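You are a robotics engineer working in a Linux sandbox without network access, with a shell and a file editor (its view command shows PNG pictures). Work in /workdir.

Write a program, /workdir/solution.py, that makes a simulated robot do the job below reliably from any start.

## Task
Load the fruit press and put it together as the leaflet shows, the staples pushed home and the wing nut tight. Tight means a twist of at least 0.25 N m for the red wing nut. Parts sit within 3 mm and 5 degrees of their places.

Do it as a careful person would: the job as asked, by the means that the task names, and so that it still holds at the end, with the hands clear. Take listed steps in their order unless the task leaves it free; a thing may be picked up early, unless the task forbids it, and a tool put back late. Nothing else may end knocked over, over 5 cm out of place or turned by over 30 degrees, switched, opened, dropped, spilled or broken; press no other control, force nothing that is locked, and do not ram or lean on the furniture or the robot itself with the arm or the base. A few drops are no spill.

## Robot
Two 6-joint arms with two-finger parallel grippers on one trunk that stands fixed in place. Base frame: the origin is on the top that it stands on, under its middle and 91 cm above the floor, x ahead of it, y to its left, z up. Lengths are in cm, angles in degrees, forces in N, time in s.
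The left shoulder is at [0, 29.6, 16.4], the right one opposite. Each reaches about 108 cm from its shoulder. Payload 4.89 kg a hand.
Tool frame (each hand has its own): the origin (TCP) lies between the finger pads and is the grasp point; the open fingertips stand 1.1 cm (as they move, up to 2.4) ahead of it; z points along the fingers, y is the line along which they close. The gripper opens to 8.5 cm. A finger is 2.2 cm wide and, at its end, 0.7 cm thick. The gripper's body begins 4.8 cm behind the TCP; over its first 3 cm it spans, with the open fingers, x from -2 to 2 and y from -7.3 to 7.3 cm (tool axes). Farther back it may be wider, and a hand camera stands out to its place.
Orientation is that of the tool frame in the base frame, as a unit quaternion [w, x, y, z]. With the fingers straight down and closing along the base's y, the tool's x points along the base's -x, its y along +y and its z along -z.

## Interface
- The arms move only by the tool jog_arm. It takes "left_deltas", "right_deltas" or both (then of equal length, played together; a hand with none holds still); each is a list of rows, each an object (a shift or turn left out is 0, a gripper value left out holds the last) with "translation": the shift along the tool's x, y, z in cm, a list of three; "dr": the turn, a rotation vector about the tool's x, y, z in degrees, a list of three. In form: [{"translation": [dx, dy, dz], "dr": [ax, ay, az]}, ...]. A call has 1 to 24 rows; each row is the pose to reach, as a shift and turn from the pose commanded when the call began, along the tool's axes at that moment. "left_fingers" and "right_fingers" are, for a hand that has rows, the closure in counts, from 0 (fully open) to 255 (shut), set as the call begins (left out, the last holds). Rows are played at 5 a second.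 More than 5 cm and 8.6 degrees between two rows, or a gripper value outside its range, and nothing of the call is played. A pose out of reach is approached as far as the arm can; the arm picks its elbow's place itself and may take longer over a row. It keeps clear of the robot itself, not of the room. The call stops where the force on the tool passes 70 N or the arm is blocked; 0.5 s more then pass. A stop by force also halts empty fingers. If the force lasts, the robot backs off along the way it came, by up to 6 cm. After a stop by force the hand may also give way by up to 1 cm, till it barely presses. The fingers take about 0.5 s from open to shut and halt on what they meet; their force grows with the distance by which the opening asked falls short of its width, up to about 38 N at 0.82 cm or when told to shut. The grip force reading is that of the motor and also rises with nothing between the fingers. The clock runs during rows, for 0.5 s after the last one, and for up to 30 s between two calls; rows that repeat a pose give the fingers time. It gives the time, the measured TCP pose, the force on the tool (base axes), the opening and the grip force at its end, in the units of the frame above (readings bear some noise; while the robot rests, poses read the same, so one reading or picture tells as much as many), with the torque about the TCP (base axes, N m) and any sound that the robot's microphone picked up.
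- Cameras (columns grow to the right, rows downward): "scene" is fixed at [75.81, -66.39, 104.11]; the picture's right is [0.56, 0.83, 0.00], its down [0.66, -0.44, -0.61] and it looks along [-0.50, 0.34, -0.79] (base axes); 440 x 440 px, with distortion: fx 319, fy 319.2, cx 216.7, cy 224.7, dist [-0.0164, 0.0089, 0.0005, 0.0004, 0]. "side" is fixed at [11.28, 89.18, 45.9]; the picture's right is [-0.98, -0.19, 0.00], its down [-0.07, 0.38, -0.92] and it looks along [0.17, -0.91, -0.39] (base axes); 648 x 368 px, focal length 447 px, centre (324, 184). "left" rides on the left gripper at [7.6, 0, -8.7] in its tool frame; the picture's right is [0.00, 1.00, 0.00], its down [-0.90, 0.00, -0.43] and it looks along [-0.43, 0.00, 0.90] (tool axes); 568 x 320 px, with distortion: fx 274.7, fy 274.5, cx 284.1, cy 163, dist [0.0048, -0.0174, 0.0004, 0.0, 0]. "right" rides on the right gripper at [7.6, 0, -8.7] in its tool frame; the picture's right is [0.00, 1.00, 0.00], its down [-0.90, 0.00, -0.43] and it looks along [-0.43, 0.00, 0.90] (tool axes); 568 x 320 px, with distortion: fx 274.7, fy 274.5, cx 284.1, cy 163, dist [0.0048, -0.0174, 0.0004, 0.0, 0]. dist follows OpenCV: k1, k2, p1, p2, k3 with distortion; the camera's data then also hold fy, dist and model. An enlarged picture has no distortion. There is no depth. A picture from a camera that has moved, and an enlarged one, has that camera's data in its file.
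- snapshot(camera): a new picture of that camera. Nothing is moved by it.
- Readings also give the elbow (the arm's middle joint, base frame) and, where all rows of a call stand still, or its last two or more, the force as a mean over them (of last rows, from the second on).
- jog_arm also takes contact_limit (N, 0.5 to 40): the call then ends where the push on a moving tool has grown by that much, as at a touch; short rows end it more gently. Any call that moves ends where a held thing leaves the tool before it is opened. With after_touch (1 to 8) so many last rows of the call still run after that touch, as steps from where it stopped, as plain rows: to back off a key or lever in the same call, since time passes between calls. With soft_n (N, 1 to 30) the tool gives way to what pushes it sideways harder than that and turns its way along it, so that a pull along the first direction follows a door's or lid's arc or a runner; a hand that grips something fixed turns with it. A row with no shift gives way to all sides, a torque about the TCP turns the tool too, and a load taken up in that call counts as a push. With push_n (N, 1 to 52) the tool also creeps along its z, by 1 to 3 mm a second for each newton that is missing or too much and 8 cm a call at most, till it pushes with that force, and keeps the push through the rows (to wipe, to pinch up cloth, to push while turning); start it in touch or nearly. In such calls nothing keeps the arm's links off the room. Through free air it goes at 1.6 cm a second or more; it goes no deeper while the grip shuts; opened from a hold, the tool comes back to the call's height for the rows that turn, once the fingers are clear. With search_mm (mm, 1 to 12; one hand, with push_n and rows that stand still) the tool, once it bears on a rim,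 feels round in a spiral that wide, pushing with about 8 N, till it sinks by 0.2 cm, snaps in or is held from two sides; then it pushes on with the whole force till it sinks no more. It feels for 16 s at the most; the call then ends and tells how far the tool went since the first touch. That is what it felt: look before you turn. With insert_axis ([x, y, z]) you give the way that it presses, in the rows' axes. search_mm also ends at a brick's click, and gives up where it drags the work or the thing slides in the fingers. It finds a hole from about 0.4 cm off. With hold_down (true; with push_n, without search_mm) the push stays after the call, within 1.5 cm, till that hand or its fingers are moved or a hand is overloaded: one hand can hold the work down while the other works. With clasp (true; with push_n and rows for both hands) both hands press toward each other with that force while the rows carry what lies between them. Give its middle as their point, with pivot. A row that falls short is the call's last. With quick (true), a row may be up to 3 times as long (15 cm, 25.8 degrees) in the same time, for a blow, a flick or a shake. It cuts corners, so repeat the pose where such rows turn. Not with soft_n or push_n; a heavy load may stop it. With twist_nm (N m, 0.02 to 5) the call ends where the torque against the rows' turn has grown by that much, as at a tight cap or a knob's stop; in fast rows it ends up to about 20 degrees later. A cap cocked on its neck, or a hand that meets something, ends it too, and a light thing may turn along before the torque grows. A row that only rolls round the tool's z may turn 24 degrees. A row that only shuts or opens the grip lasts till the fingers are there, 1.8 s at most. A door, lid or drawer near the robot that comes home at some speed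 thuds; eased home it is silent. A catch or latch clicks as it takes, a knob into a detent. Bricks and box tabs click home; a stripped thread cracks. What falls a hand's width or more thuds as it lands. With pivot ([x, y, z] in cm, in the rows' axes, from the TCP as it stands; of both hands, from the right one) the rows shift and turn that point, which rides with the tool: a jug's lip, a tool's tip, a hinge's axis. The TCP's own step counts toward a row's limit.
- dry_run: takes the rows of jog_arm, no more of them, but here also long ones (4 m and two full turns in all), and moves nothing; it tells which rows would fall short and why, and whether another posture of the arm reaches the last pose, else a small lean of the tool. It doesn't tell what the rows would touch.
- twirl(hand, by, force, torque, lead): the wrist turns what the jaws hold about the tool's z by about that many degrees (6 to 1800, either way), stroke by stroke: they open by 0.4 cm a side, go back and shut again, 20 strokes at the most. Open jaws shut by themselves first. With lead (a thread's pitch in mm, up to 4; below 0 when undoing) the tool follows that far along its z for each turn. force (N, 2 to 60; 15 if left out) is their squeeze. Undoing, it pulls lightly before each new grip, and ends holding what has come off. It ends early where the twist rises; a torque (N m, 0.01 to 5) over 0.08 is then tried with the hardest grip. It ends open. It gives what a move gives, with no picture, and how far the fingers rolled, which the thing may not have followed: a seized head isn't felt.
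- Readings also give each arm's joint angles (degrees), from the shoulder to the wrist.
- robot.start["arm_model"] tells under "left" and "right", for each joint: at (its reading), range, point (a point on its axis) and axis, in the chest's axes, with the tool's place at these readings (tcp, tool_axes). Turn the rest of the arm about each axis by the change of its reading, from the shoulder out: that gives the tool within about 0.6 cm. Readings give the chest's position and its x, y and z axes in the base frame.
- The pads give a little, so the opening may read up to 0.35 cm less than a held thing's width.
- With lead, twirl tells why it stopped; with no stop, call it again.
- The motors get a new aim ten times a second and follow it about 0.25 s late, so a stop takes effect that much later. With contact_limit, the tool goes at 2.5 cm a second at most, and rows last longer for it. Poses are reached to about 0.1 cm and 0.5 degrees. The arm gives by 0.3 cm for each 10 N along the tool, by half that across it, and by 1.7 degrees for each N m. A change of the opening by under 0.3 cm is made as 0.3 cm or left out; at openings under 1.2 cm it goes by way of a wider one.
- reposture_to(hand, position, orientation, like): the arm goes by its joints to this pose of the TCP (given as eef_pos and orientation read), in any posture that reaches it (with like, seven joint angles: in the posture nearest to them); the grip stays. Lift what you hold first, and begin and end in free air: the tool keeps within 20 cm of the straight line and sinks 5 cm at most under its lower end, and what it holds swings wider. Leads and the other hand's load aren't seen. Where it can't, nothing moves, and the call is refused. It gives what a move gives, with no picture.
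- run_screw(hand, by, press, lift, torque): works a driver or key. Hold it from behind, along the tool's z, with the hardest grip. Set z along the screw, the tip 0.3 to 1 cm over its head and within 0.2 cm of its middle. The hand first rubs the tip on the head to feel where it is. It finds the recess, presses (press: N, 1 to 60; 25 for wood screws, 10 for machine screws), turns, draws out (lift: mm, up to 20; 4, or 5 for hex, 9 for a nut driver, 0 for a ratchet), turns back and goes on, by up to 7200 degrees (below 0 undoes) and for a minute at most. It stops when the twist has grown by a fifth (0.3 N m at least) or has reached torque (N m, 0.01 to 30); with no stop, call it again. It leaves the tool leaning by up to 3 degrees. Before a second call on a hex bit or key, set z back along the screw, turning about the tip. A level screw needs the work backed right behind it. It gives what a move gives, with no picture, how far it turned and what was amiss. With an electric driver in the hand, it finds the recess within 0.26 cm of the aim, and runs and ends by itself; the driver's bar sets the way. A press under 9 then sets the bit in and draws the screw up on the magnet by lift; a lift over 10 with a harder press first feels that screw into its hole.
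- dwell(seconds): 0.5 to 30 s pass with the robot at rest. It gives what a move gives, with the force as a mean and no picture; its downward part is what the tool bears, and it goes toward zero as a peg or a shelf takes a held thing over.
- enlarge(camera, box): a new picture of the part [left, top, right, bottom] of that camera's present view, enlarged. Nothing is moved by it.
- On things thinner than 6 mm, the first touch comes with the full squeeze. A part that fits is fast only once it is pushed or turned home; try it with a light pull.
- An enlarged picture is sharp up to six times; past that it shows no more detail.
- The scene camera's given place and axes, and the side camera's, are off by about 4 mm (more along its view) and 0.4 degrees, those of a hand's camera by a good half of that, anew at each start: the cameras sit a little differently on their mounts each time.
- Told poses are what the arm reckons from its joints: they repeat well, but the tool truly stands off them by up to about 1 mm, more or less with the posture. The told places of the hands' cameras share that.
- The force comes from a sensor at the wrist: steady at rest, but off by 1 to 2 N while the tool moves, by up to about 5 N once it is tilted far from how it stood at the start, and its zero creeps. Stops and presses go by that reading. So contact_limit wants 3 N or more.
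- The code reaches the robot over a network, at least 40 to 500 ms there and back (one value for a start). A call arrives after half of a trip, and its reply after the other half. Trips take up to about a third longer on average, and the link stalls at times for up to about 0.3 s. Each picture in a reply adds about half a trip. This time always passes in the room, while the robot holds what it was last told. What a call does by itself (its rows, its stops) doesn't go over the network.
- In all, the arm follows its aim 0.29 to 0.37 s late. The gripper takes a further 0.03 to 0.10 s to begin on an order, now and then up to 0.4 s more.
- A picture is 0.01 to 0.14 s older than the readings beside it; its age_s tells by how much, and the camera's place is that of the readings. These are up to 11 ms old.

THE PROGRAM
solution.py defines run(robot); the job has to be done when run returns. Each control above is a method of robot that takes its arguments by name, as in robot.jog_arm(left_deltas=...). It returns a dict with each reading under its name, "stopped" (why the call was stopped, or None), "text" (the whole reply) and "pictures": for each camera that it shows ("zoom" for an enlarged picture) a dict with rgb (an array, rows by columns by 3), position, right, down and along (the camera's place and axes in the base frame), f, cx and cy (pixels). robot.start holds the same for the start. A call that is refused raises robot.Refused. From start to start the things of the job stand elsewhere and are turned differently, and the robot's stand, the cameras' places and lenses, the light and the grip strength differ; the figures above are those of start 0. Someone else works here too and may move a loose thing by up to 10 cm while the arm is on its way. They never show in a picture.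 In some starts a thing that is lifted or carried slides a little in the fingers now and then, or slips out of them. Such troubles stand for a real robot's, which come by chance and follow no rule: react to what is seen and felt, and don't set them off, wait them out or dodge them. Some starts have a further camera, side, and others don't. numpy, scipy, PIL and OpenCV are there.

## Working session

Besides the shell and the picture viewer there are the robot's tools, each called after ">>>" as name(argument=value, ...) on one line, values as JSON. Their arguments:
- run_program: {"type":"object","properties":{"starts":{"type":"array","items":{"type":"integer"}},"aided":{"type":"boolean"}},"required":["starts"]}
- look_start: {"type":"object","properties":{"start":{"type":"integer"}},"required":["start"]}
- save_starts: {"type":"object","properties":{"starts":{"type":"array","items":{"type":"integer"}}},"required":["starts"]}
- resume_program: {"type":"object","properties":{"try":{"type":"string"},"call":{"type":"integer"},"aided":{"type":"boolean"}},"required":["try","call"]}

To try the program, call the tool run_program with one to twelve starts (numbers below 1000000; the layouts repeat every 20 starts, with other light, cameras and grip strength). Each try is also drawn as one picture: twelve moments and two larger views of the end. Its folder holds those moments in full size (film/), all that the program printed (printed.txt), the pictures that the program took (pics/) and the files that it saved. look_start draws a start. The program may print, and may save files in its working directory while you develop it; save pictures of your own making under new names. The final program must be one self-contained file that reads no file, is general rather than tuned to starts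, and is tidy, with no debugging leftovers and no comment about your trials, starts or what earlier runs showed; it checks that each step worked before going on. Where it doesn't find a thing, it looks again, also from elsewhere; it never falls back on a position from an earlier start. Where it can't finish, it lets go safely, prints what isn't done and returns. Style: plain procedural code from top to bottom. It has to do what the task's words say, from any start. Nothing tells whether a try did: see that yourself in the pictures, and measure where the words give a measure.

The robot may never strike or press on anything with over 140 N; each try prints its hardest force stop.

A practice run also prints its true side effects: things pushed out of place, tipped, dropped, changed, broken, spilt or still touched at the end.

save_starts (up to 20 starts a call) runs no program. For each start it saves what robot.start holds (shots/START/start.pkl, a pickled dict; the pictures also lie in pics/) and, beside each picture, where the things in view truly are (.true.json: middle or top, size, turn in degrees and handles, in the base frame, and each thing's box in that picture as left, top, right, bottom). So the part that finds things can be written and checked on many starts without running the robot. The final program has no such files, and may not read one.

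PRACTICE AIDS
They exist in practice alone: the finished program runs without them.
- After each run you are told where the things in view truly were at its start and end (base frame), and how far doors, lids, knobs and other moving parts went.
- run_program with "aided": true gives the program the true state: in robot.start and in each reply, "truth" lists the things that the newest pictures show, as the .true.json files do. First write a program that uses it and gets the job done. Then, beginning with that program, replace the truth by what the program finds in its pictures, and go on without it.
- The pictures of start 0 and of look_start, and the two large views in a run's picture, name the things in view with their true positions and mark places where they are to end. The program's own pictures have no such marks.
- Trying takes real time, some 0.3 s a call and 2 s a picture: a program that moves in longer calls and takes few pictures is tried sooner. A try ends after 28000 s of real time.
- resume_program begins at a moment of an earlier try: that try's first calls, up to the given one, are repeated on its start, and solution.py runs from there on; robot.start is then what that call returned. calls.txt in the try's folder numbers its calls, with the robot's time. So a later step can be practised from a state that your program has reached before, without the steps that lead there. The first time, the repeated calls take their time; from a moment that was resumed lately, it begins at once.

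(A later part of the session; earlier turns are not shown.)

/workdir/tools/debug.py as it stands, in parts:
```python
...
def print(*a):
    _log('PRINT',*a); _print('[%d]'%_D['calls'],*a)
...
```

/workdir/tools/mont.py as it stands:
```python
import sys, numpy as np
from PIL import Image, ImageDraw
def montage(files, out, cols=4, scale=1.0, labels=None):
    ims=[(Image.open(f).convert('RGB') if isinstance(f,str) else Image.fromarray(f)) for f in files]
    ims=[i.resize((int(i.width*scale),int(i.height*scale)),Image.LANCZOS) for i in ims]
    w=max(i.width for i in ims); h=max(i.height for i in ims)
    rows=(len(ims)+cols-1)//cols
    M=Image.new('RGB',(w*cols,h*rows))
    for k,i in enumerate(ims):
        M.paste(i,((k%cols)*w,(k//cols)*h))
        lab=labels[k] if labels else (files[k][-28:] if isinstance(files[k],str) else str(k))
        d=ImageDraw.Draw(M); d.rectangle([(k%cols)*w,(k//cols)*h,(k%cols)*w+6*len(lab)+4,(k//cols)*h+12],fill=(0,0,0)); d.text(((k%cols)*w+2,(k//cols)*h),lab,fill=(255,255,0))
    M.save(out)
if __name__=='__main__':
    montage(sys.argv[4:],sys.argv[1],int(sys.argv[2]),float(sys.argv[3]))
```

>>> run_program(starts=[176,177,178,179,160,161,162,163], aided=false)

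```text
start 176: the program ran to its end; ended at 1688 s after 910 calls; force stops 0; side effects: none; picture: runs/032_start176/film.png
truly, at the start (base frame, cm): fruit press pan middle [37.5, -1.6, 9.5], turned -88.0 degrees; press basket half middle [50.4, 33.5, 5.5], turned -54.0 degrees; basket staple middle [26.8, 31.4, 4.0], turned -89.0 degrees; apple pulp bag middle [14.8, -14.9, 2.6], turned 61.0 degrees; half moon board middle [25.3, -24.8, 2.6], turned -91.0 degrees; pressing block middle [15.9, 28.9, 1.2], turned 9.0 degrees; press basket half middle [36.0, 27.0, 5.5], turned -89.0 degrees; basket staple middle [26.7, 36.4, 4.0], turned -89.0 degrees; apple pulp bag middle [38.2, -19.9, 3.8], turned 26.0 degrees; half moon board middle [24.4, -39.5, 2.6], turned 88.0 degrees; pressing block middle [14.3, 13.8, 1.2], turned 84.0 degrees; pressure plate middle [52.4, -40.3, 1.9], turned 30.0 degrees; brass thrust washer middle [33.7, -42.1, 2.2], turned -91.0 degrees; red wing nut middle [33.7, -35.3, 2.7], turned -1.0 degrees; fruit press leaflet middle [63.0, -1.5, 13.3], turned -90.0 degrees; dark press board middle [35.3, -31.7, 1.6], turned -91.0 degrees
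truly, at the end (base frame, cm): fruit press pan middle [34.5, 3.7, 9.5], turned -89.0 degrees; press basket half middle [32.1, 3.7, 8.3], turned 90.0 degrees; basket staple middle [35.7, -4.4, 11.7], turned 91.0 degrees; apple pulp bag middle [32.5, 3.7, 6.6], turned 91.0 degrees; half moon board middle [32.2, 3.8, 10.6], turned 91.0 degrees; pressing block middle [35.8, 1.4, 13.2], turned 91.0 degrees; press basket half middle [39.4, 3.8, 8.3], turned -90.0 degrees; basket staple middle [35.7, 11.8, 11.7], turned -89.0 degrees; apple pulp bag middle [39.1, 3.7, 6.6], turned -90.0 degrees; half moon board middle [39.2, 3.8, 10.6], turned -90.0 degrees; pressing block middle [35.7, 6.0, 13.2], turned 90.0 degrees; pressure plate middle [35.8, 3.7, 15.6], turned -56.0 degrees; brass thrust washer middle [35.7, 3.9, 17.0], turned 33.0 degrees; red wing nut middle [35.8, 3.7, 18.7], turned -61.0 degrees
the pan is not where it was seen
the press is put together

start 177: the program ran to its end; ended at 1393 s after 773 calls; force stops 0; side effects: none; picture: runs/032_start177/film.png
truly, at the start (base frame, cm): fruit press pan middle [31.7, -3.4, 9.5], turned -89.0 degrees; press basket half middle [54.5, 27.8, 4.3], turned 134.0 degrees; basket staple middle [24.8, 29.0, 4.0], turned -84.0 degrees; apple pulp bag middle [47.1, -24.5, 3.8], turned -89.0 degrees; half moon board middle [28.1, -24.8, 2.6], turned 126.0 degrees; pressing block middle [12.6, 4.2, 1.2], turned 99.0 degrees; press basket half middle [34.3, 25.5, 5.5], turned -84.0 degrees; basket staple middle [24.3, 34.0, 4.0], turned -84.0 degrees; apple pulp bag middle [38.6, -24.5, 3.8], turned -89.0 degrees; half moon board middle [15.9, -30.8, 1.4], turned 83.0 degrees; pressing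 block middle [13.5, 16.7, 1.2], turned -4.0 degrees; pressure plate middle [53.1, -38.9, 2.0], turned -77.0 degrees; brass thrust washer middle [35.3, -42.0, 2.2], turned -89.0 degrees; red wing nut middle [35.3, -35.2, 2.7], turned 1.0 degrees; fruit press leaflet middle [64.0, -2.1, 13.3], turned -87.0 degrees; dark press board middle [36.7, -31.5, 1.6], turned -89.0 degrees
truly, at the end (base frame, cm): fruit press pan middle [31.7, -3.4, 9.5], turned -89.0 degrees; press basket half middle [36.5, -3.3, 8.3], turned -89.0 degrees; basket staple middle [33.0, -11.5, 11.7], turned 91.0 degrees; apple pulp bag middle [36.2, -3.4, 6.6], turned -90.0 degrees; half moon board middle [29.5, -3.4, 10.6], turned 91.0 degrees; pressing block middle [32.8, -1.0, 13.2], turned 90.0 degrees; press basket half middle [29.3, -3.4, 8.3], turned 90.0 degrees; basket staple middle [32.9, 4.8, 11.7], turned -89.0 degrees; apple pulp bag middle [29.6, -3.4, 6.6], turned 90.0 degrees; half moon board middle [36.4, -3.2, 10.6], turned -89.0 degrees; pressing block middle [32.9, -5.7, 13.2], turned -89.0 degrees; pressure plate middle [32.9, -3.3, 15.6], turned -100.0 degrees; brass thrust washer middle [33.0, -3.3, 17.0], turned -154.0 degrees; red wing nut middle [32.9, -3.4, 18.7], turned 6.0 degrees
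truly, parts that move: island near top drawer slides from 0 (shut) to 482 (open) mm: 0 at the start, 0 to 0 on the way, 0 at the end
the press is put together

start 178: the program ran to its end; ended at 1569 s after 837 calls; force stops 0; side effects: none; picture: runs/032_start178/film.png
truly, at the start (base frame, cm): fruit press pan middle [35.3, 2.1, 9.5], turned -90.0 degrees; press basket half middle [44.6, 31.1, 5.5], turned -124.0 degrees; basket staple middle [22.9, 33.0, 4.0], turned -90.0 degrees; apple pulp bag middle [44.8, -34.2, 3.8], turned 31.0 degrees; half moon board middle [19.4, -20.7, 2.6], turned 149.0 degrees; pressing block middle [18.0, 2.8, 1.2], turned -28.0 degrees; press basket half middle [32.1, 28.6, 5.5], turned -90.0 degrees; basket staple middle [22.9, 38.0, 4.0], turned -90.0 degrees; apple pulp bag middle [42.9, -20.2, 3.8], turned 142.0 degrees; half moon board middle [22.0, -45.4, 2.1], turned 117.0 degrees; pressing block middle [24.2, 22.4, 2.4], turned -175.0 degrees; pressure plate middle [46.9, -46.7, 1.8], turned -167.0 degrees; brass thrust washer middle [30.9, -39.3, 2.2], turned -93.0 degrees; red wing nut middle [31.2, -32.5, 2.7], turned -3.0 degrees; fruit press leaflet middle [61.8, -3.5, 13.3], turned -90.0 degrees; tulip bunch middle [101.1, -1.5, 21.7], turned -90.0 degrees
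truly, at the end (base frame, cm): fruit press pan middle [35.3, 2.1, 9.5], turned -90.0 degrees; press basket half middle [32.9, 2.1, 8.3], turned 91.0 degrees; basket staple middle [36.4, 10.3, 11.7], turned 90.0 degrees; apple pulp bag middle [39.9, 2.1, 6.6], turned -90.0 degrees; half moon board middle [40.0, 2.2, 10.6], turned -90.0 degrees; pressing block middle [36.6, -0.2, 13.2], turned 91.0 degrees; press basket half middle [40.2, 2.2, 8.3], turned -90.0 degrees; basket staple middle [36.7, -6.0, 11.7], turned 91.0 degrees; apple pulp bag middle [33.2, 2.1, 6.6], turned 90.0 degrees; half moon board middle [33.2, 2.2, 10.6], turned 90.0 degrees; pressing block middle [36.6, 4.4, 13.2], turned -89.0 degrees; pressure plate middle [36.5, 2.2, 15.6], turned 150.0 degrees; brass thrust washer middle [36.6, 2.1, 17.0], turned 177.0 degrees; red wing nut middle [36.6, 2.1, 18.7], turned -52.0 degrees
the fingers did not close on the block 1 as they should
the press is put together

start 179: the program ran to its end; ended at 3491 s after 1912 calls; force stops 0; side effects: none; picture: runs/032_start179/film.png
truly, at the start (base frame, cm): fruit press pan middle [34.5, 4.7, 9.5], turned -87.0 degrees; press basket half middle [49.8, 36.1, 5.2], turned 173.0 degrees; basket staple middle [25.6, 40.2, 4.0], turned -89.0 degrees; apple pulp bag middle [45.7, -14.9, 3.8], turned 65.0 degrees; half moon board middle [14.7, 3.2, 1.4], turned 127.0 degrees; pressing block middle [35.6, 48.8, 2.4], turned 93.0 degrees; press basket half middle [34.7, 35.8, 5.5], turned -89.0 degrees; basket staple middle [25.5, 45.2, 4.0], turned -89.0 degrees; apple pulp bag middle [36.0, -17.3, 3.8], turned -98.0 degrees; half moon board middle [25.6, -16.1, 2.6], turned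 25.0 degrees; pressing block middle [19.0, 35.8, 1.2], turned -174.0 degrees; pressure plate middle [18.2, -33.9, 2.4], turned -21.0 degrees; brass thrust washer middle [30.2, -34.0, 2.2], turned -98.0 degrees; red wing nut middle [31.1, -27.3, 2.7], turned -8.0 degrees; fruit press leaflet middle [63.5, 3.6, 13.3], turned -89.0 degrees; dark press board middle [33.1, -23.9, 1.6], turned -98.0 degrees
truly, at the end (base frame, cm): fruit press pan middle [34.5, 4.7, 9.5], turned -87.0 degrees; press basket half middle [32.2, 4.3, 8.3], turned 92.0 degrees; basket staple middle [36.1, -3.7, 11.7], turned -88.0 degrees; apple pulp bag middle [32.4, 4.6, 6.6], turned 92.0 degrees; half moon board middle [39.3, 4.9, 10.6], turned -83.0 degrees; pressing block middle [35.9, 2.1, 13.2], turned -87.0 degrees; press basket half middle [39.4, 4.6, 8.3], turned -88.0 degrees; basket staple middle [35.5, 12.6, 11.7], turned -88.0 degrees; apple pulp bag middle [39.1, 4.9, 6.6], turned -87.0 degrees; half moon board middle [32.4, 4.4, 10.6], turned 89.0 degrees; pressing block middle [35.7, 6.7, 13.2], turned 93.0 degrees; pressure plate middle [42.1, -18.0, 2.4], turned -121.0 degrees; brass thrust washer middle [30.2, -34.0, 2.2], turned -98.0 degrees; red wing nut middle [31.2, -27.3, 2.7], turned -8.0 degrees
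truly, parts that move: island near top drawer slides from 0 (shut) to 482 (open) mm: 0 at the start, 0 to 0 on the way, 0 at the end
the left hand was stopped lifting the half 1
stopped in row 12 (left hand): the held thing left the tool; the commanded pose is now the measured one
the block 1 does not sit well
the left hand was stopped on its way to the block 1
the block 2 does not sit well
the plate does not go down to its seat
the plate does not go down to its seat
the plate does not go down to its seat
the plate does not go down to its seat
the plate does not go down to its seat
the plate does not go down to its seat
the plate does not go down to its seat
not done: plate, washer, nut

start 160: the program ran to its end; ended at 1526 s after 809 calls; force stops 0; side effects: none; picture: runs/032_start160/film.png
truly, at the start (base frame, cm): fruit press pan middle [37.4, -0.8, 9.5], turned -88.0 degrees; press basket half middle [48.0, 35.0, 5.5], turned -88.0 degrees; basket staple middle [25.4, 31.3, 4.0], turned -93.0 degrees; apple pulp bag middle [36.4, -49.4, 2.6], turned -1.0 degrees; half moon board middle [17.9, -33.1, 2.2], turned -46.0 degrees; pressing block middle [37.9, 41.2, 2.0], turned 111.0 degrees; press basket half middle [34.3, 26.3, 5.5], turned -93.0 degrees; basket staple middle [25.7, 36.3, 4.0], turned -93.0 degrees; apple pulp bag middle [35.1, -20.6, 3.8], turned -112.0 degrees; half moon board middle [17.1, -9.6, 1.4], turned -68.0 degrees; pressing block middle [13.5, 15.1, 1.2], turned -93.0 degrees; pressure plate middle [23.1, -47.3, 2.0], turned -12.0 degrees; brass thrust washer middle [34.1, -42.0, 2.2], turned -89.0 degrees; red wing nut middle [34.0, -35.2, 2.7], turned 1.0 degrees; fruit press leaflet middle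 [62.2, -1.5, 13.3], turned -92.0 degrees; tulip bunch middle [101.1, -1.5, 21.7], turned -90.0 degrees
truly, at the end (base frame, cm): fruit press pan middle [37.4, -0.8, 9.5], turned -88.0 degrees; press basket half middle [42.2, -0.7, 8.3], turned -88.0 degrees; basket staple middle [38.9, -9.0, 11.7], turned -89.0 degrees; apple pulp bag middle [42.1, -0.6, 6.6], turned -88.0 degrees; half moon board middle [35.2, -0.9, 10.6], turned 92.0 degrees; pressing block middle [38.5, 1.6, 13.2], turned -87.0 degrees; press basket half middle [35.1, -0.8, 8.3], turned 91.0 degrees; basket staple middle [38.4, 7.3, 11.7], turned -88.0 degrees; apple pulp bag middle [35.3, -0.9, 6.6], turned 91.0 degrees; half moon board middle [42.1, -0.6, 10.6], turned -88.0 degrees; pressing block middle [38.7, -3.1, 13.2], turned -88.0 degrees; pressure plate middle [38.6, -0.8, 15.6], turned -105.0 degrees; brass thrust washer middle [38.6, -0.7, 17.0], turned -149.0 degrees; red wing nut middle [38.7, -0.8, 18.7], turned -116.0 degrees
the press is put together

start 161: the program ran to its end; ended at 1413 s after 779 calls; force stops 0; side effects: none; picture: runs/032_start161/film.png
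truly, at the start (base frame, cm): fruit press pan middle [37.7, 0.3, 9.5], turned -89.0 degrees; press basket half middle [51.5, 34.4, 5.1], turned -123.0 degrees; basket staple middle [25.4, 34.9, 4.0], turned -92.0 degrees; apple pulp bag middle [15.7, -8.5, 2.6], turned 50.0 degrees; half moon board middle [42.8, -19.6, 2.6], turned -154.0 degrees; pressing block middle [46.9, 18.7, 2.4], turned -10.0 degrees; press basket half middle [34.4, 30.1, 5.5], turned -92.0 degrees; basket staple middle [25.6, 39.9, 4.0], turned -92.0 degrees; apple pulp bag middle [38.9, -49.9, 2.6], turned 179.0 degrees; half moon board middle [14.3, -25.0, 1.4], turned -87.0 degrees; pressing block middle [22.9, 19.4, 2.4], turned 34.0 degrees; pressure plate middle [21.8, -41.3, 2.4], turned 179.0 degrees; brass thrust washer middle [33.0, -41.9, 2.2], turned -92.0 degrees; red wing nut middle [33.3, -35.1, 2.7], turned -2.0 degrees; fruit press leaflet middle [62.7, -0.1, 13.3], turned -93.0 degrees; dark press board middle [34.9, -31.5, 1.6], turned -92.0 degrees
truly, at the end (base frame, cm): fruit press pan middle [37.7, 0.3, 9.5], turned -89.0 degrees; press basket half middle [42.6, 0.4, 8.3], turned -89.0 degrees; basket staple middle [38.9, 8.4, 11.7], turned 91.0 degrees; apple pulp bag middle [42.3, 0.4, 6.6], turned -89.0 degrees; half moon board middle [35.6, 0.3, 10.6], turned 91.0 degrees; pressing block middle [38.9, 2.7, 13.2], turned 92.0 degrees; press basket half middle [35.4, 0.3, 8.3], turned 91.0 degrees; basket staple middle [39.1, -7.8, 11.7], turned -89.0 degrees; apple pulp bag middle [35.6, 0.3, 6.6], turned 90.0 degrees; half moon board middle [42.5, 0.4, 10.6], turned -89.0 degrees; pressing block middle [39.0, -2.0, 13.2], turned 91.0 degrees; pressure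 plate middle [39.0, 0.3, 15.6], turned -151.0 degrees; brass thrust washer middle [38.9, 0.4, 17.0], turned -178.0 degrees; red wing nut middle [39.0, 0.3, 18.7], turned -56.0 degrees
truly, parts that move: island near top drawer slides from 0 (shut) to 482 (open) mm: 0 at the start, 0 to 0 on the way, 0 at the end
the press is put together

start 162: the program ran to its end; ended at 1631 s after 907 calls; force stops 0; side effects: none; picture: runs/032_start162/film.png
truly, at the start (base frame, cm): fruit press pan middle [37.7, 2.1, 9.5], turned -92.0 degrees; press basket half middle [46.2, 43.7, 5.5], turned 98.0 degrees; basket staple middle [24.4, 39.9, 4.0], turned -88.0 degrees; apple pulp bag middle [52.6, -24.2, 3.4], turned -1.0 degrees; half moon board middle [16.8, -6.4, 1.4], turned 108.0 degrees; pressing block middle [23.3, 51.5, 2.0], turned 28.0 degrees; press basket half middle [33.6, 35.7, 5.5], turned -88.0 degrees; basket staple middle [24.3, 44.9, 4.0], turned -88.0 degrees; apple pulp bag middle [16.3, -33.7, 2.6], turned 77.0 degrees; half moon board middle [36.4, -19.0, 2.6], turned -101.0 degrees; pressing block middle [18.3, 16.4, 1.2], turned -179.0 degrees; pressure plate middle [46.6, -33.3, 2.4], turned -166.0 degrees; brass thrust washer middle [33.5, -36.9, 2.2], turned -90.0 degrees; red wing nut middle [33.5, -30.1, 2.7], turned 0.0 degrees; fruit press leaflet middle [62.0, 3.9, 13.3], turned -90.0 degrees; dark press board middle [35.0, -26.5, 1.6], turned -90.0 degrees
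truly, at the end (base frame, cm): fruit press pan middle [37.7, 2.1, 9.5], turned -92.0 degrees; press basket half middle [42.5, 2.0, 8.3], turned -92.0 degrees; basket staple middle [39.2, 10.3, 11.7], turned 89.0 degrees; apple pulp bag middle [35.6, 2.2, 6.6], turned 88.0 degrees; half moon board middle [35.5, 2.3, 10.6], turned 88.0 degrees; pressing block middle [39.0, 4.4, 13.2], turned 89.0 degrees; press basket half middle [35.2, 2.3, 8.3], turned 87.0 degrees; basket staple middle [38.5, -5.9, 11.7], turned -92.0 degrees; apple pulp bag middle [42.3, 1.9, 6.6], turned -91.0 degrees; half moon board middle [42.3, 2.1, 10.6], turned -91.0 degrees; pressing block middle [38.9, -0.2, 13.2], turned 89.0 degrees; pressure plate middle [39.0, 2.2, 15.6], turned -78.0 degrees; brass thrust washer middle [39.0, 2.2, 17.0], turned 172.0 degrees; red wing nut middle [38.9, 2.1, 18.7], turned 5.0 degrees
truly, parts that move: island near top drawer slides from 0 (shut) to 482 (open) mm: 0 at the start, 0 to 0 on the way, 0 at the end
stopped in row 9 (left hand): the held thing left the tool; the commanded pose is now the measured one
the press is put together

start 163: the program ran to its end; ended at 1813 s after 838 calls; force stops 0; side effects: none; picture: runs/032_start163/film.png
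truly, at the start (base frame, cm): fruit press pan middle [37.2, -0.9, 9.5], turned -91.0 degrees; press basket half middle [47.8, 29.2, 5.1], turned -32.0 degrees; basket staple middle [23.9, 32.1, 4.0], turned -90.0 degrees; apple pulp bag middle [35.0, -16.0, 3.5], turned -173.0 degrees; half moon board middle [42.1, -49.7, 1.4], turned -170.0 degrees; pressing block middle [26.7, 45.6, 1.2], turned -57.0 degrees; press basket half middle [33.0, 27.6, 5.5], turned -90.0 degrees; basket staple middle [24.0, 37.1, 4.0], turned -90.0 degrees; apple pulp bag middle [13.8, -2.4, 2.6], turned 7.0 degrees; half moon board middle [12.4, -25.9, 1.4], turned 48.0 degrees; pressing block middle [12.8, 24.0, 1.2], turned -5.0 degrees; pressure plate middle [50.7, -38.7, 2.4], turned 159.0 degrees; brass thrust washer middle [34.3, -41.8, 2.2], turned -90.0 degrees; red wing nut middle [34.3, -35.0, 2.7], turned 0.0 degrees; fruit press leaflet middle [65.9, -1.1, 13.3], turned -90.0 degrees; dark press board middle [35.8, -31.4, 1.6], turned -90.0 degrees
truly, at the end (base frame, cm): fruit press pan middle [37.2, -0.9, 9.5], turned -91.0 degrees; press basket half middle [34.8, -0.8, 8.3], turned 89.0 degrees; basket staple middle [38.6, 7.3, 11.7], turned 88.0 degrees; apple pulp bag middle [41.7, -1.0, 6.6], turned -91.0 degrees; half moon board middle [34.9, -0.8, 10.6], turned 89.0 degrees; pressing block middle [38.5, 1.4, 13.2], turned 89.0 degrees; press basket half middle [42.0, -1.1, 8.3], turned -91.0 degrees; basket staple middle [38.2, -9.1, 11.7], turned 88.0 degrees; apple pulp bag middle [35.1, -0.8, 6.6], turned 89.0 degrees; half moon board middle [41.8, -1.0, 10.6], turned -91.0 degrees; pressing block middle [38.4, -3.2, 13.2], turned 89.0 degrees; pressure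 plate middle [38.4, -0.9, 15.6], turned 101.0 degrees; brass thrust washer middle [38.4, -0.9, 17.0], turned 176.0 degrees; red wing nut middle [38.4, -0.9, 18.7], turned -59.0 degrees
truly, parts that move: island near top drawer slides from 0 (shut) to 482 (open) mm: 0 at the start, 0 to 0 on the way, 0 at the end
the bag 2 has turned too far in the fingers
the press is put together
```

```bash
cd /workdir; cmp solution.py /tmp/solution_032.py && echo same; ls runs/032_start179 | head; ls runs/032_start179/pics | wc -l; cat runs/032_start179/printed.txt; head -5 runs/032_start179/calls.txt | cut -c1-300; cat tools/j.py
```

```text
same
calls.txt
film
film.png
pics
printed.txt
solution.py
1642
the left hand was stopped lifting the half 1
stopped in row 12 (left hand): the held thing left the tool; the commanded pose is now the measured one
the block 1 does not sit well
the left hand was stopped on its way to the block 1
the block 2 does not sit well
the plate does not go down to its seat
the plate does not go down to its seat
the plate does not go down to its seat
the plate does not go down to its seat
the plate does not go down to its seat
the plate does not go down to its seat
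the plate does not go down to its seat
not done: plate, washer, nut
1 3.5 s jog_arm
2 6.8 s jog_arm
3 6.9 s snapshot
4 9.5 s jog_arm
5 9.6 s snapshot
"""j.py RUN scale n1 n2...: stacks debug overlays into v/a.png"""
import sys,glob,cv2,numpy as np
ims=[cv2.imread(f) for n in sys.argv[3:] for f in sorted(glob.glob('/workdir/runs/%s/d%03d_*.jpg'%(sys.argv[1],int(n))))]
w=max(i.shape[1] for i in ims)
im=np.vstack([np.pad(i,((0,2),(0,w-i.shape[1]),(0,0))) for i in ims]); k=float(sys.argv[2])
cv2.imwrite('/workdir/v/a.png',cv2.resize(im,None,fx=k,fy=k,interpolation=cv2.INTER_AREA))
```

View /workdir/runs/032_start179/film.png

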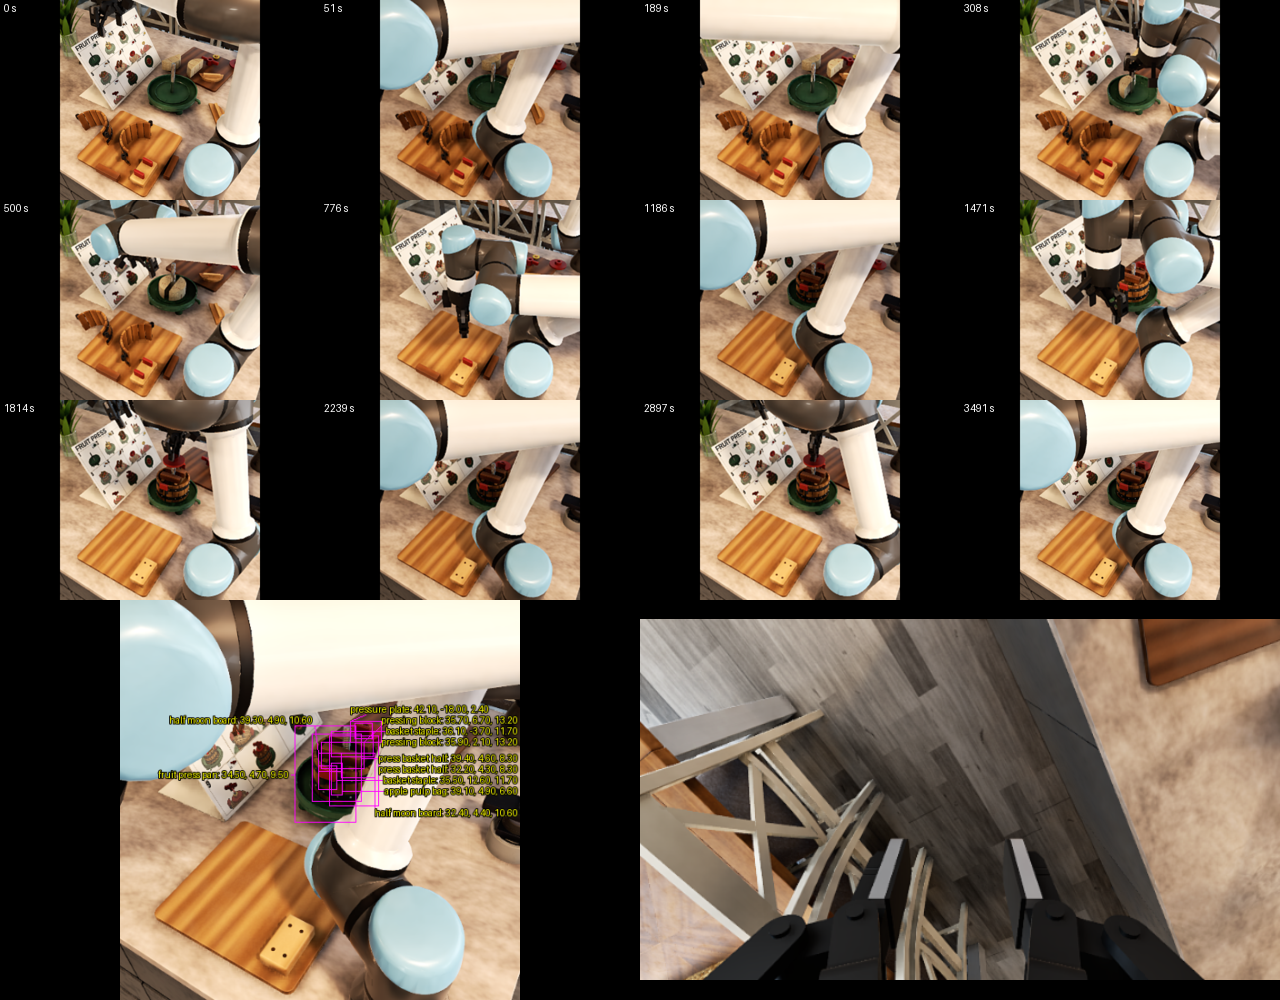

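```bash
cd /workdir; ls runs/032_start179/pics | sed -n '1,12p;800,812p'; cat runs/032_start179/pics/$(ls runs/032_start179/pics | grep zoom | grep json | sed -n 100p); echo; awk '{print $1,$2,$4}' runs/032_start179/calls.txt | awk '$1>=560 && $1<=1100' | awk '{k=substr($3,1,1); if($3=="dwell")k="w"; printf "%s", (($1%20==0)?" ["$1" "int($2)"s]":"") k}'; echo; cat tools/dev.py
```

```text
000_left.json
000_left.png
000_right.json
000_right.png
000_scene.json
000_scene.png
000_side.json
000_side.png
004_left.json
004_left.png
006_left.json
006_left.png
1752_zoom.png
1756_zoom.json
1756_zoom.png
1764_zoom.json
1764_zoom.png
1765_zoom.json
1765_zoom.png
1766_zoom.json
1766_zoom.png
1767_zoom.json
1767_zoom.png
176_zoom.json
176_zoom.png
{"position": [36.27, -13.16, 22.17], "right": [0.6347, 0.7727, -0.0095], "down": [0.6986, -0.5686, 0.4342], "along": [0.3301, -0.2822, -0.9008], "f": 611.9, "cx": 281.9, "cy": 218.6, "age_s": 0.034}
 [560 1086s]jeeeejwjjejjejdejjjs [580 1118s]jjjsjjwjjeeeejjeeeej [600 1151s]jjeejjeeeejjjjwjjjej [620 1186s]ejjwjjjwjdejjjejjjej [640 1232s]jjjsjsjsjsjsjsjsjsjj [660 1271s]sjsjjsjwjjsjsjsjsjsj [680 1311s]sjsjwjsjsjsjsjwjjeee [700 1371s]ejwjjejejdejjjejjjej [720 1415s]jwjejjjjjjjjejejdejj [740 1456s]jjjwjjjsjsjsjsjsjsjs [760 1494s]jsjwjsjjsjsjjsjwjjjs [780 1535s]jsjsjsjsjsjsjsjsjsjs [800 1569s]jsjjwjjeeeejjwjjejej [820 1636s]dejjjsjjjsjjeeeejjee [840 1666s]eejjjeejjeeeejjejejd [860 1695s]ejjjejjjejjjwjeeeejj [880 1732s]seeejjjeejjeeeejjjej [900 1762s]ejdejjjejjjejjjwjeee [920 1801s]ejjeeeejjeejeejjeeje [940 1818s]ejjeejeejjeejeejjeej [960 1835s]eejjeejeejjjejjjejjj [980 1870s]jjjjsjsjsjsjsjsjsjsj [1000 1905s]sjjsjsjjsjjsjsjsjsjs [1020 1948s]jsjsjsjsjsjsjsjwjjee [1040 2009s]eejjeeeejwjjejejdejj [1060 2047s]jejjjejjjeeeejjeeeej [1080 2074s]jeejeejjeejeejjeejee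 [1100 2089s]j
import glob, json, pickle, sys, time, os
sys.path.insert(0,'/workdir/tools')
from mont import montage
for _f in sorted(glob.glob('/workdir/src/[0-9]*.py')):
    exec(compile(open(_f).read(), _f, 'exec'))
np.set_printoptions(precision=2, suppress=True, linewidth=170)
KIND={'fruit press pan':'pan','press basket half':'half','basket staple':'staple','apple pulp bag':'bag','half moon board':'moon','pressing block':'block','pressure plate':'plate','brass thrust washer':'washer','red wing nut':'nut','fruit press leaflet':'leaflet'}
def truth(i):
    seen={}
    for f in glob.glob(f'/workdir/shots/{i%20}/pics/*.true.json'):
        for t in json.load(open(f))['things']:
            if t['name'] in KIND: seen[(t['name'],tuple(t['centre']))]=dict(t,kind=KIND[t['name']])
    return list(seen.values())
def true_pose(t):
    R=turn(z=t['yaw']); m=SHAPES[t['kind']]['middle'] if t['kind']!='pan' else np.array([0,-1.25,9.5])
    return shift(*t['centre'])@R@shift(*-m)
def load(path,hand=None):
    z=pickle.load(open(path,'rb'))
    return view_of(z,hand or ('left' if 'left' in os.path.basename(path) else 'right'))
def overlay(view,items,k=2,gam=0.7,blockers=(),crop=None):
    im=cv2.resize((255*(view['rgb']/255.)**gam).astype(np.uint8),None,fx=k,fy=k,interpolation=cv2.INTER_CUBIC)
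    allp=[]
    for shape,pose in items:
        e=visible_edges(shape,pose,view,blockers)
        px=(projected(view,moved(pose,e[:,:3]))[0]+0.5)*k-0.5; allp.append(px)
        for p in px: cv2.circle(im,(int(p[0]*16),int(p[1]*16)),14,(0,255,255),-1,cv2.LINE_AA,4)
    if crop and len(np.vstack(allp)):
        p=np.vstack(allp); lo=np.maximum(p.min(0)-crop,0).astype(int); hi=(p.max(0)+crop).astype(int); im=im[lo[1]:hi[1],lo[0]:hi[0]]
    return im[::-1,::-1].copy()
SHOULDER.update(left=np.array([6,42,16.4]),right=np.array([6,-42,16.4]))
def free_mask(view):
    free=np.ones(view['rgb'].shape[:2],np.float32)
    tool=view['told']@inv(CAMERA)
    g=gripper_shape(OPEN); pts=g['edges'][:,:3]
    for planes in g['solids'][3:-1]:
        p=pts[np.abs(depth_outside(planes,pts))<0.02]
        if len(p): cv2.fillConvexPoly(free,cv2.convexHull(projected(view,moved(tool,p))[0].astype(np.int32)),0)
    return cv2.erode(free,np.ones((9,9)))
def survey_views(s):
    V=[load(f'runs/006_start{s}/{h}{j}.pkl') for h in ('left','right') for j in range(5)]
    for v in V: v['free']=free_mask(v)
    return V,[load(f'runs/006_start{s}/{h}{j}_pan.pkl') for h in ('left','right') for j in (1,2,4)]
STARTS=[0,1,3,4,5,6,8,9,10,12,13,14]
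def revive(v):
    rgb=v['rgb'] if v['rgb'].ndim==3 else cv2.imdecode(v['rgb'],1)
    return {**v,'rgb':rgb,'slopes':{},**({'free':np.float32(v['free'])} if 'free' in v else {})}
def undump(f):
    d=pickle.load(open(f,'rb')); d['views']=[revive(v) for v in d['views']]
    for G,k in ((THINGS,'things'),(HELD,'held'),(MOUNT,'mount'),(READING,'reading')): G.clear(); G.update(d[k])
    return d
def err(T,kind,pose):
    c=moved(pose,SHAPES[kind]['middle'] if kind!='pan' else (0,-1.25,9.5))
    L=[x for x in T if KIND.get(x['name'])==kind]
    if not L: return np.full(3,np.nan),None
    x=min(L,key=lambda x:norm(c-x['centre'])); return c-x['centre'],x
```

```bash
cd /workdir; cat > tools/pics.py <<'EOF'
"""pics.py RUN from to [cols] [scale]: the program's pictures between two calls -> v/a.png"""
import sys,glob,re,cv2,numpy as np
run,a,b=sys.argv[1],int(sys.argv[2]),int(sys.argv[3]); cols=int(sys.argv[4]) if len(sys.argv)>4 else 4; k=float(sys.argv[5]) if len(sys.argv)>5 else 0.7
fs=sorted((int(re.match(r'\d+',f.split('/')[-1]).group()),f) for f in glob.glob(f'/workdir/runs/{run}/pics/*.png'))
ims=[]
for n,f in fs:
    if a<=n<=b and 'scene' not in f and 'side' not in f:
        im=cv2.resize((255*(cv2.imread(f)/255.)**0.7).astype(np.uint8)[::-1,::-1],(int(568*k),int(320*k)),interpolation=cv2.INTER_AREA)
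        cv2.putText(im,f.split('/')[-1][:-4],(3,14),0,0.5,(255,255,0),1,cv2.LINE_AA); ims.append(im)
while len(ims)%cols: ims.append(np.zeros_like(ims[0]))
cv2.imwrite('/workdir/v/a.png',np.vstack([np.hstack(ims[i:i+cols]) for i in range(0,len(ims),cols)])); print(len(ims))
EOF
ls runs/032_start179/pics | grep png | sort -n | awk -F_ '$1>=570 && $1<=645' | tr '\n' ' '; python3 tools/pics.py 032_start179 588 640 5 0.62
```

```text
572_zoom.png 574_zoom.png 577_zoom.png 581_zoom.png 585_zoom.png 592_zoom.png 593_zoom.png 594_zoom.png 595_zoom.png 598_left.png 599_zoom.png 600_zoom.png 601_zoom.png 605_zoom.png 606_zoom.png 609_zoom.png 610_zoom.png 611_zoom.png 612_zoom.png 617_zoom.png 620_zoom.png 623_zoom.png 627_left.png 632_left.png 638_zoom.png 639_zoom.png 640_zoom.png 641_zoom.png 644_zoom.png 645_zoom.png 25
```

View /workdir/v/a.png

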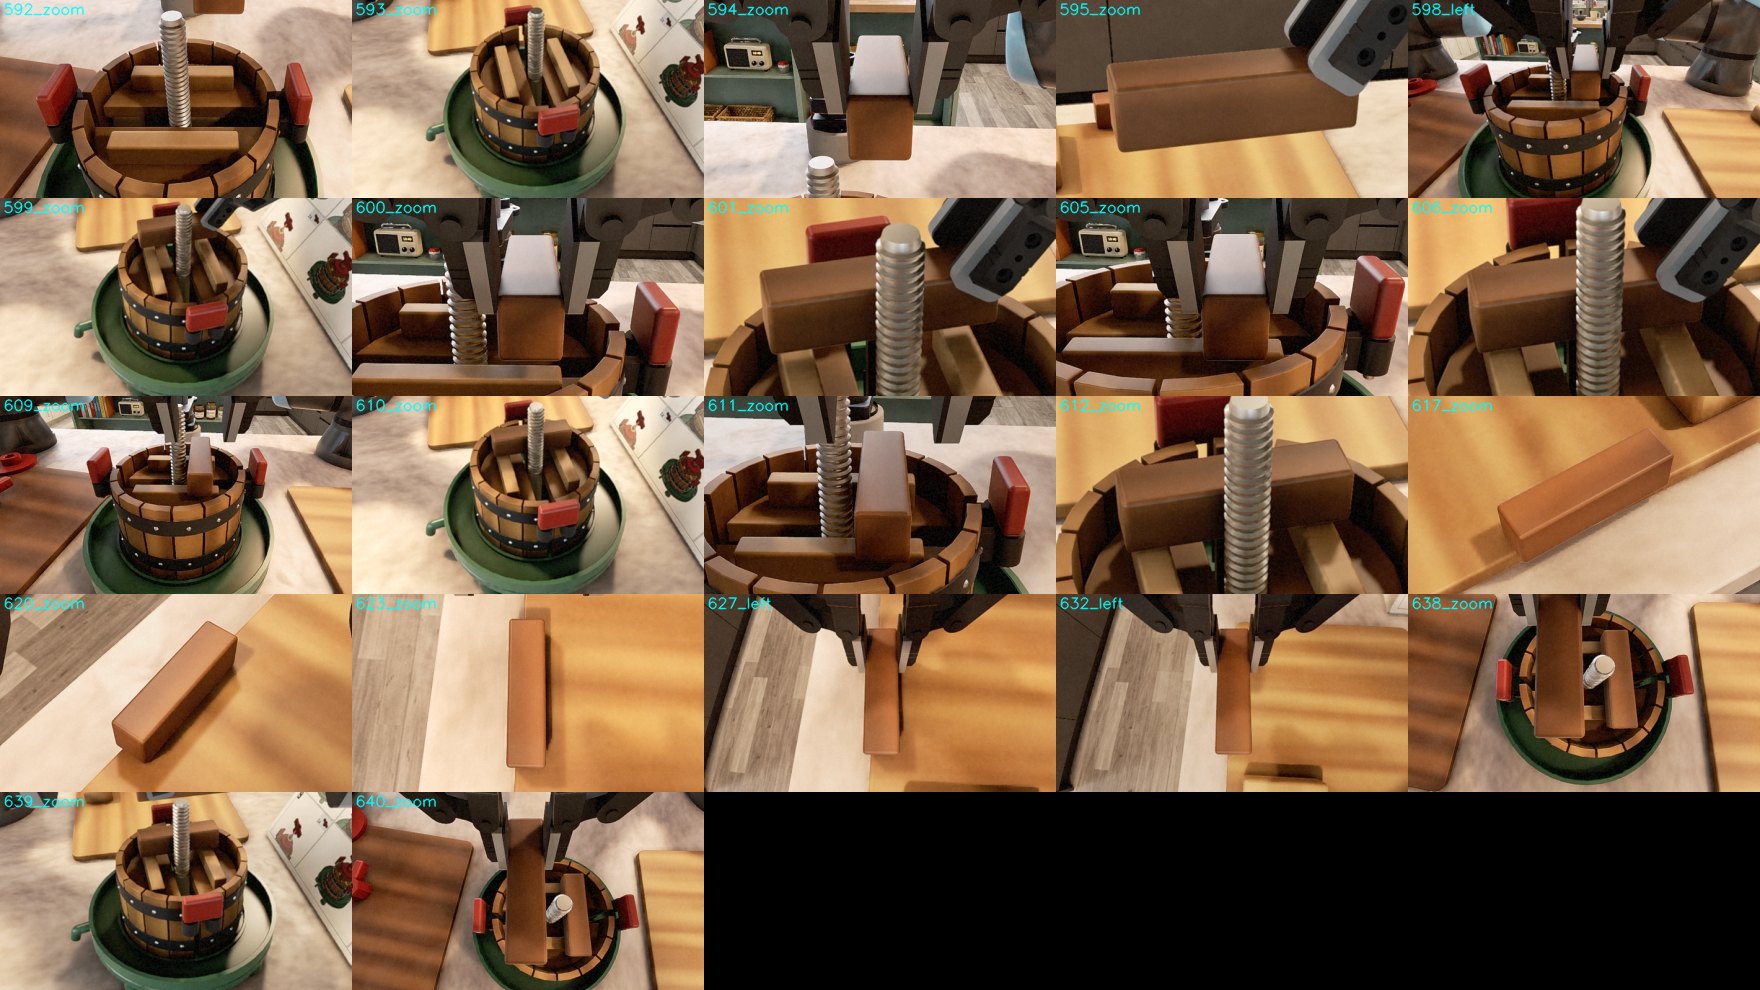

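```bash
cd /workdir; sed -n '636,648p' runs/032_start179/calls.txt | tr '\n' ';'; ls runs/032_start179/pics | grep png | sort -n | awk -F_ '$1>=638 && $1<=935 && /zoom/' | tr '\n' ' '; sed -i "s/if a<=n<=b and 'scene' not in f and 'side' not in f:/if a<=n<=b and 'scene' not in f and 'side' not in f and (len(sys.argv)<7 or 'zoom' in f):/" tools/pics.py; python3 tools/pics.py 032_start179 638 830 5 0.62 z
```

```text
636 1221.5 s jog_arm;637 1225.4 s jog_arm;638 1225.5 s enlarge;639 1228.8 s jog_arm;640 1232.9 s jog_arm;641 1237.2 s jog_arm;642 1241.7 s jog_arm;643 1241.8 s snapshot;644 1245.1 s jog_arm;645 1245.2 s snapshot;646 1247.8 s jog_arm;647 1247.9 s snapshot;648 1252.7 s jog_arm;638_zoom.png 639_zoom.png 640_zoom.png 641_zoom.png 644_zoom.png 645_zoom.png 646_zoom.png 647_zoom.png 651_zoom.png 652_zoom.png 655_zoom.png 656_zoom.png 657_zoom.png 658_zoom.png 667_zoom.png 670_zoom.png 680_zoom.png 684_zoom.png 688_zoom.png 749_zoom.png 750_zoom.png 751_zoom.png 752_zoom.png 757_zoom.png 759_zoom.png 763_zoom.png 767_zoom.png 771_zoom.png 776_zoom.png 785_zoom.png 787_zoom.png 790_zoom.png 862_zoom.png 863_zoom.png 864_zoom.png 865_zoom.png 871_zoom.png 873_zoom.png 877_zoom.png 888_zoom.png 889_zoom.png 890_zoom.png 891_zoom.png 894_zoom.png 895_zoom.png 896_zoom.png 897_zoom.png 901_zoom.png 902_zoom.png 905_zoom.png 906_zoom.png 907_zoom.png 908_zoom.png 911_zoom.png 913_zoom.png 916_zoom.png 920_zoom.png 924_zoom.png 931_zoom.png 932_zoom.png 933_zoom.png 934_zoom.png 35
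```

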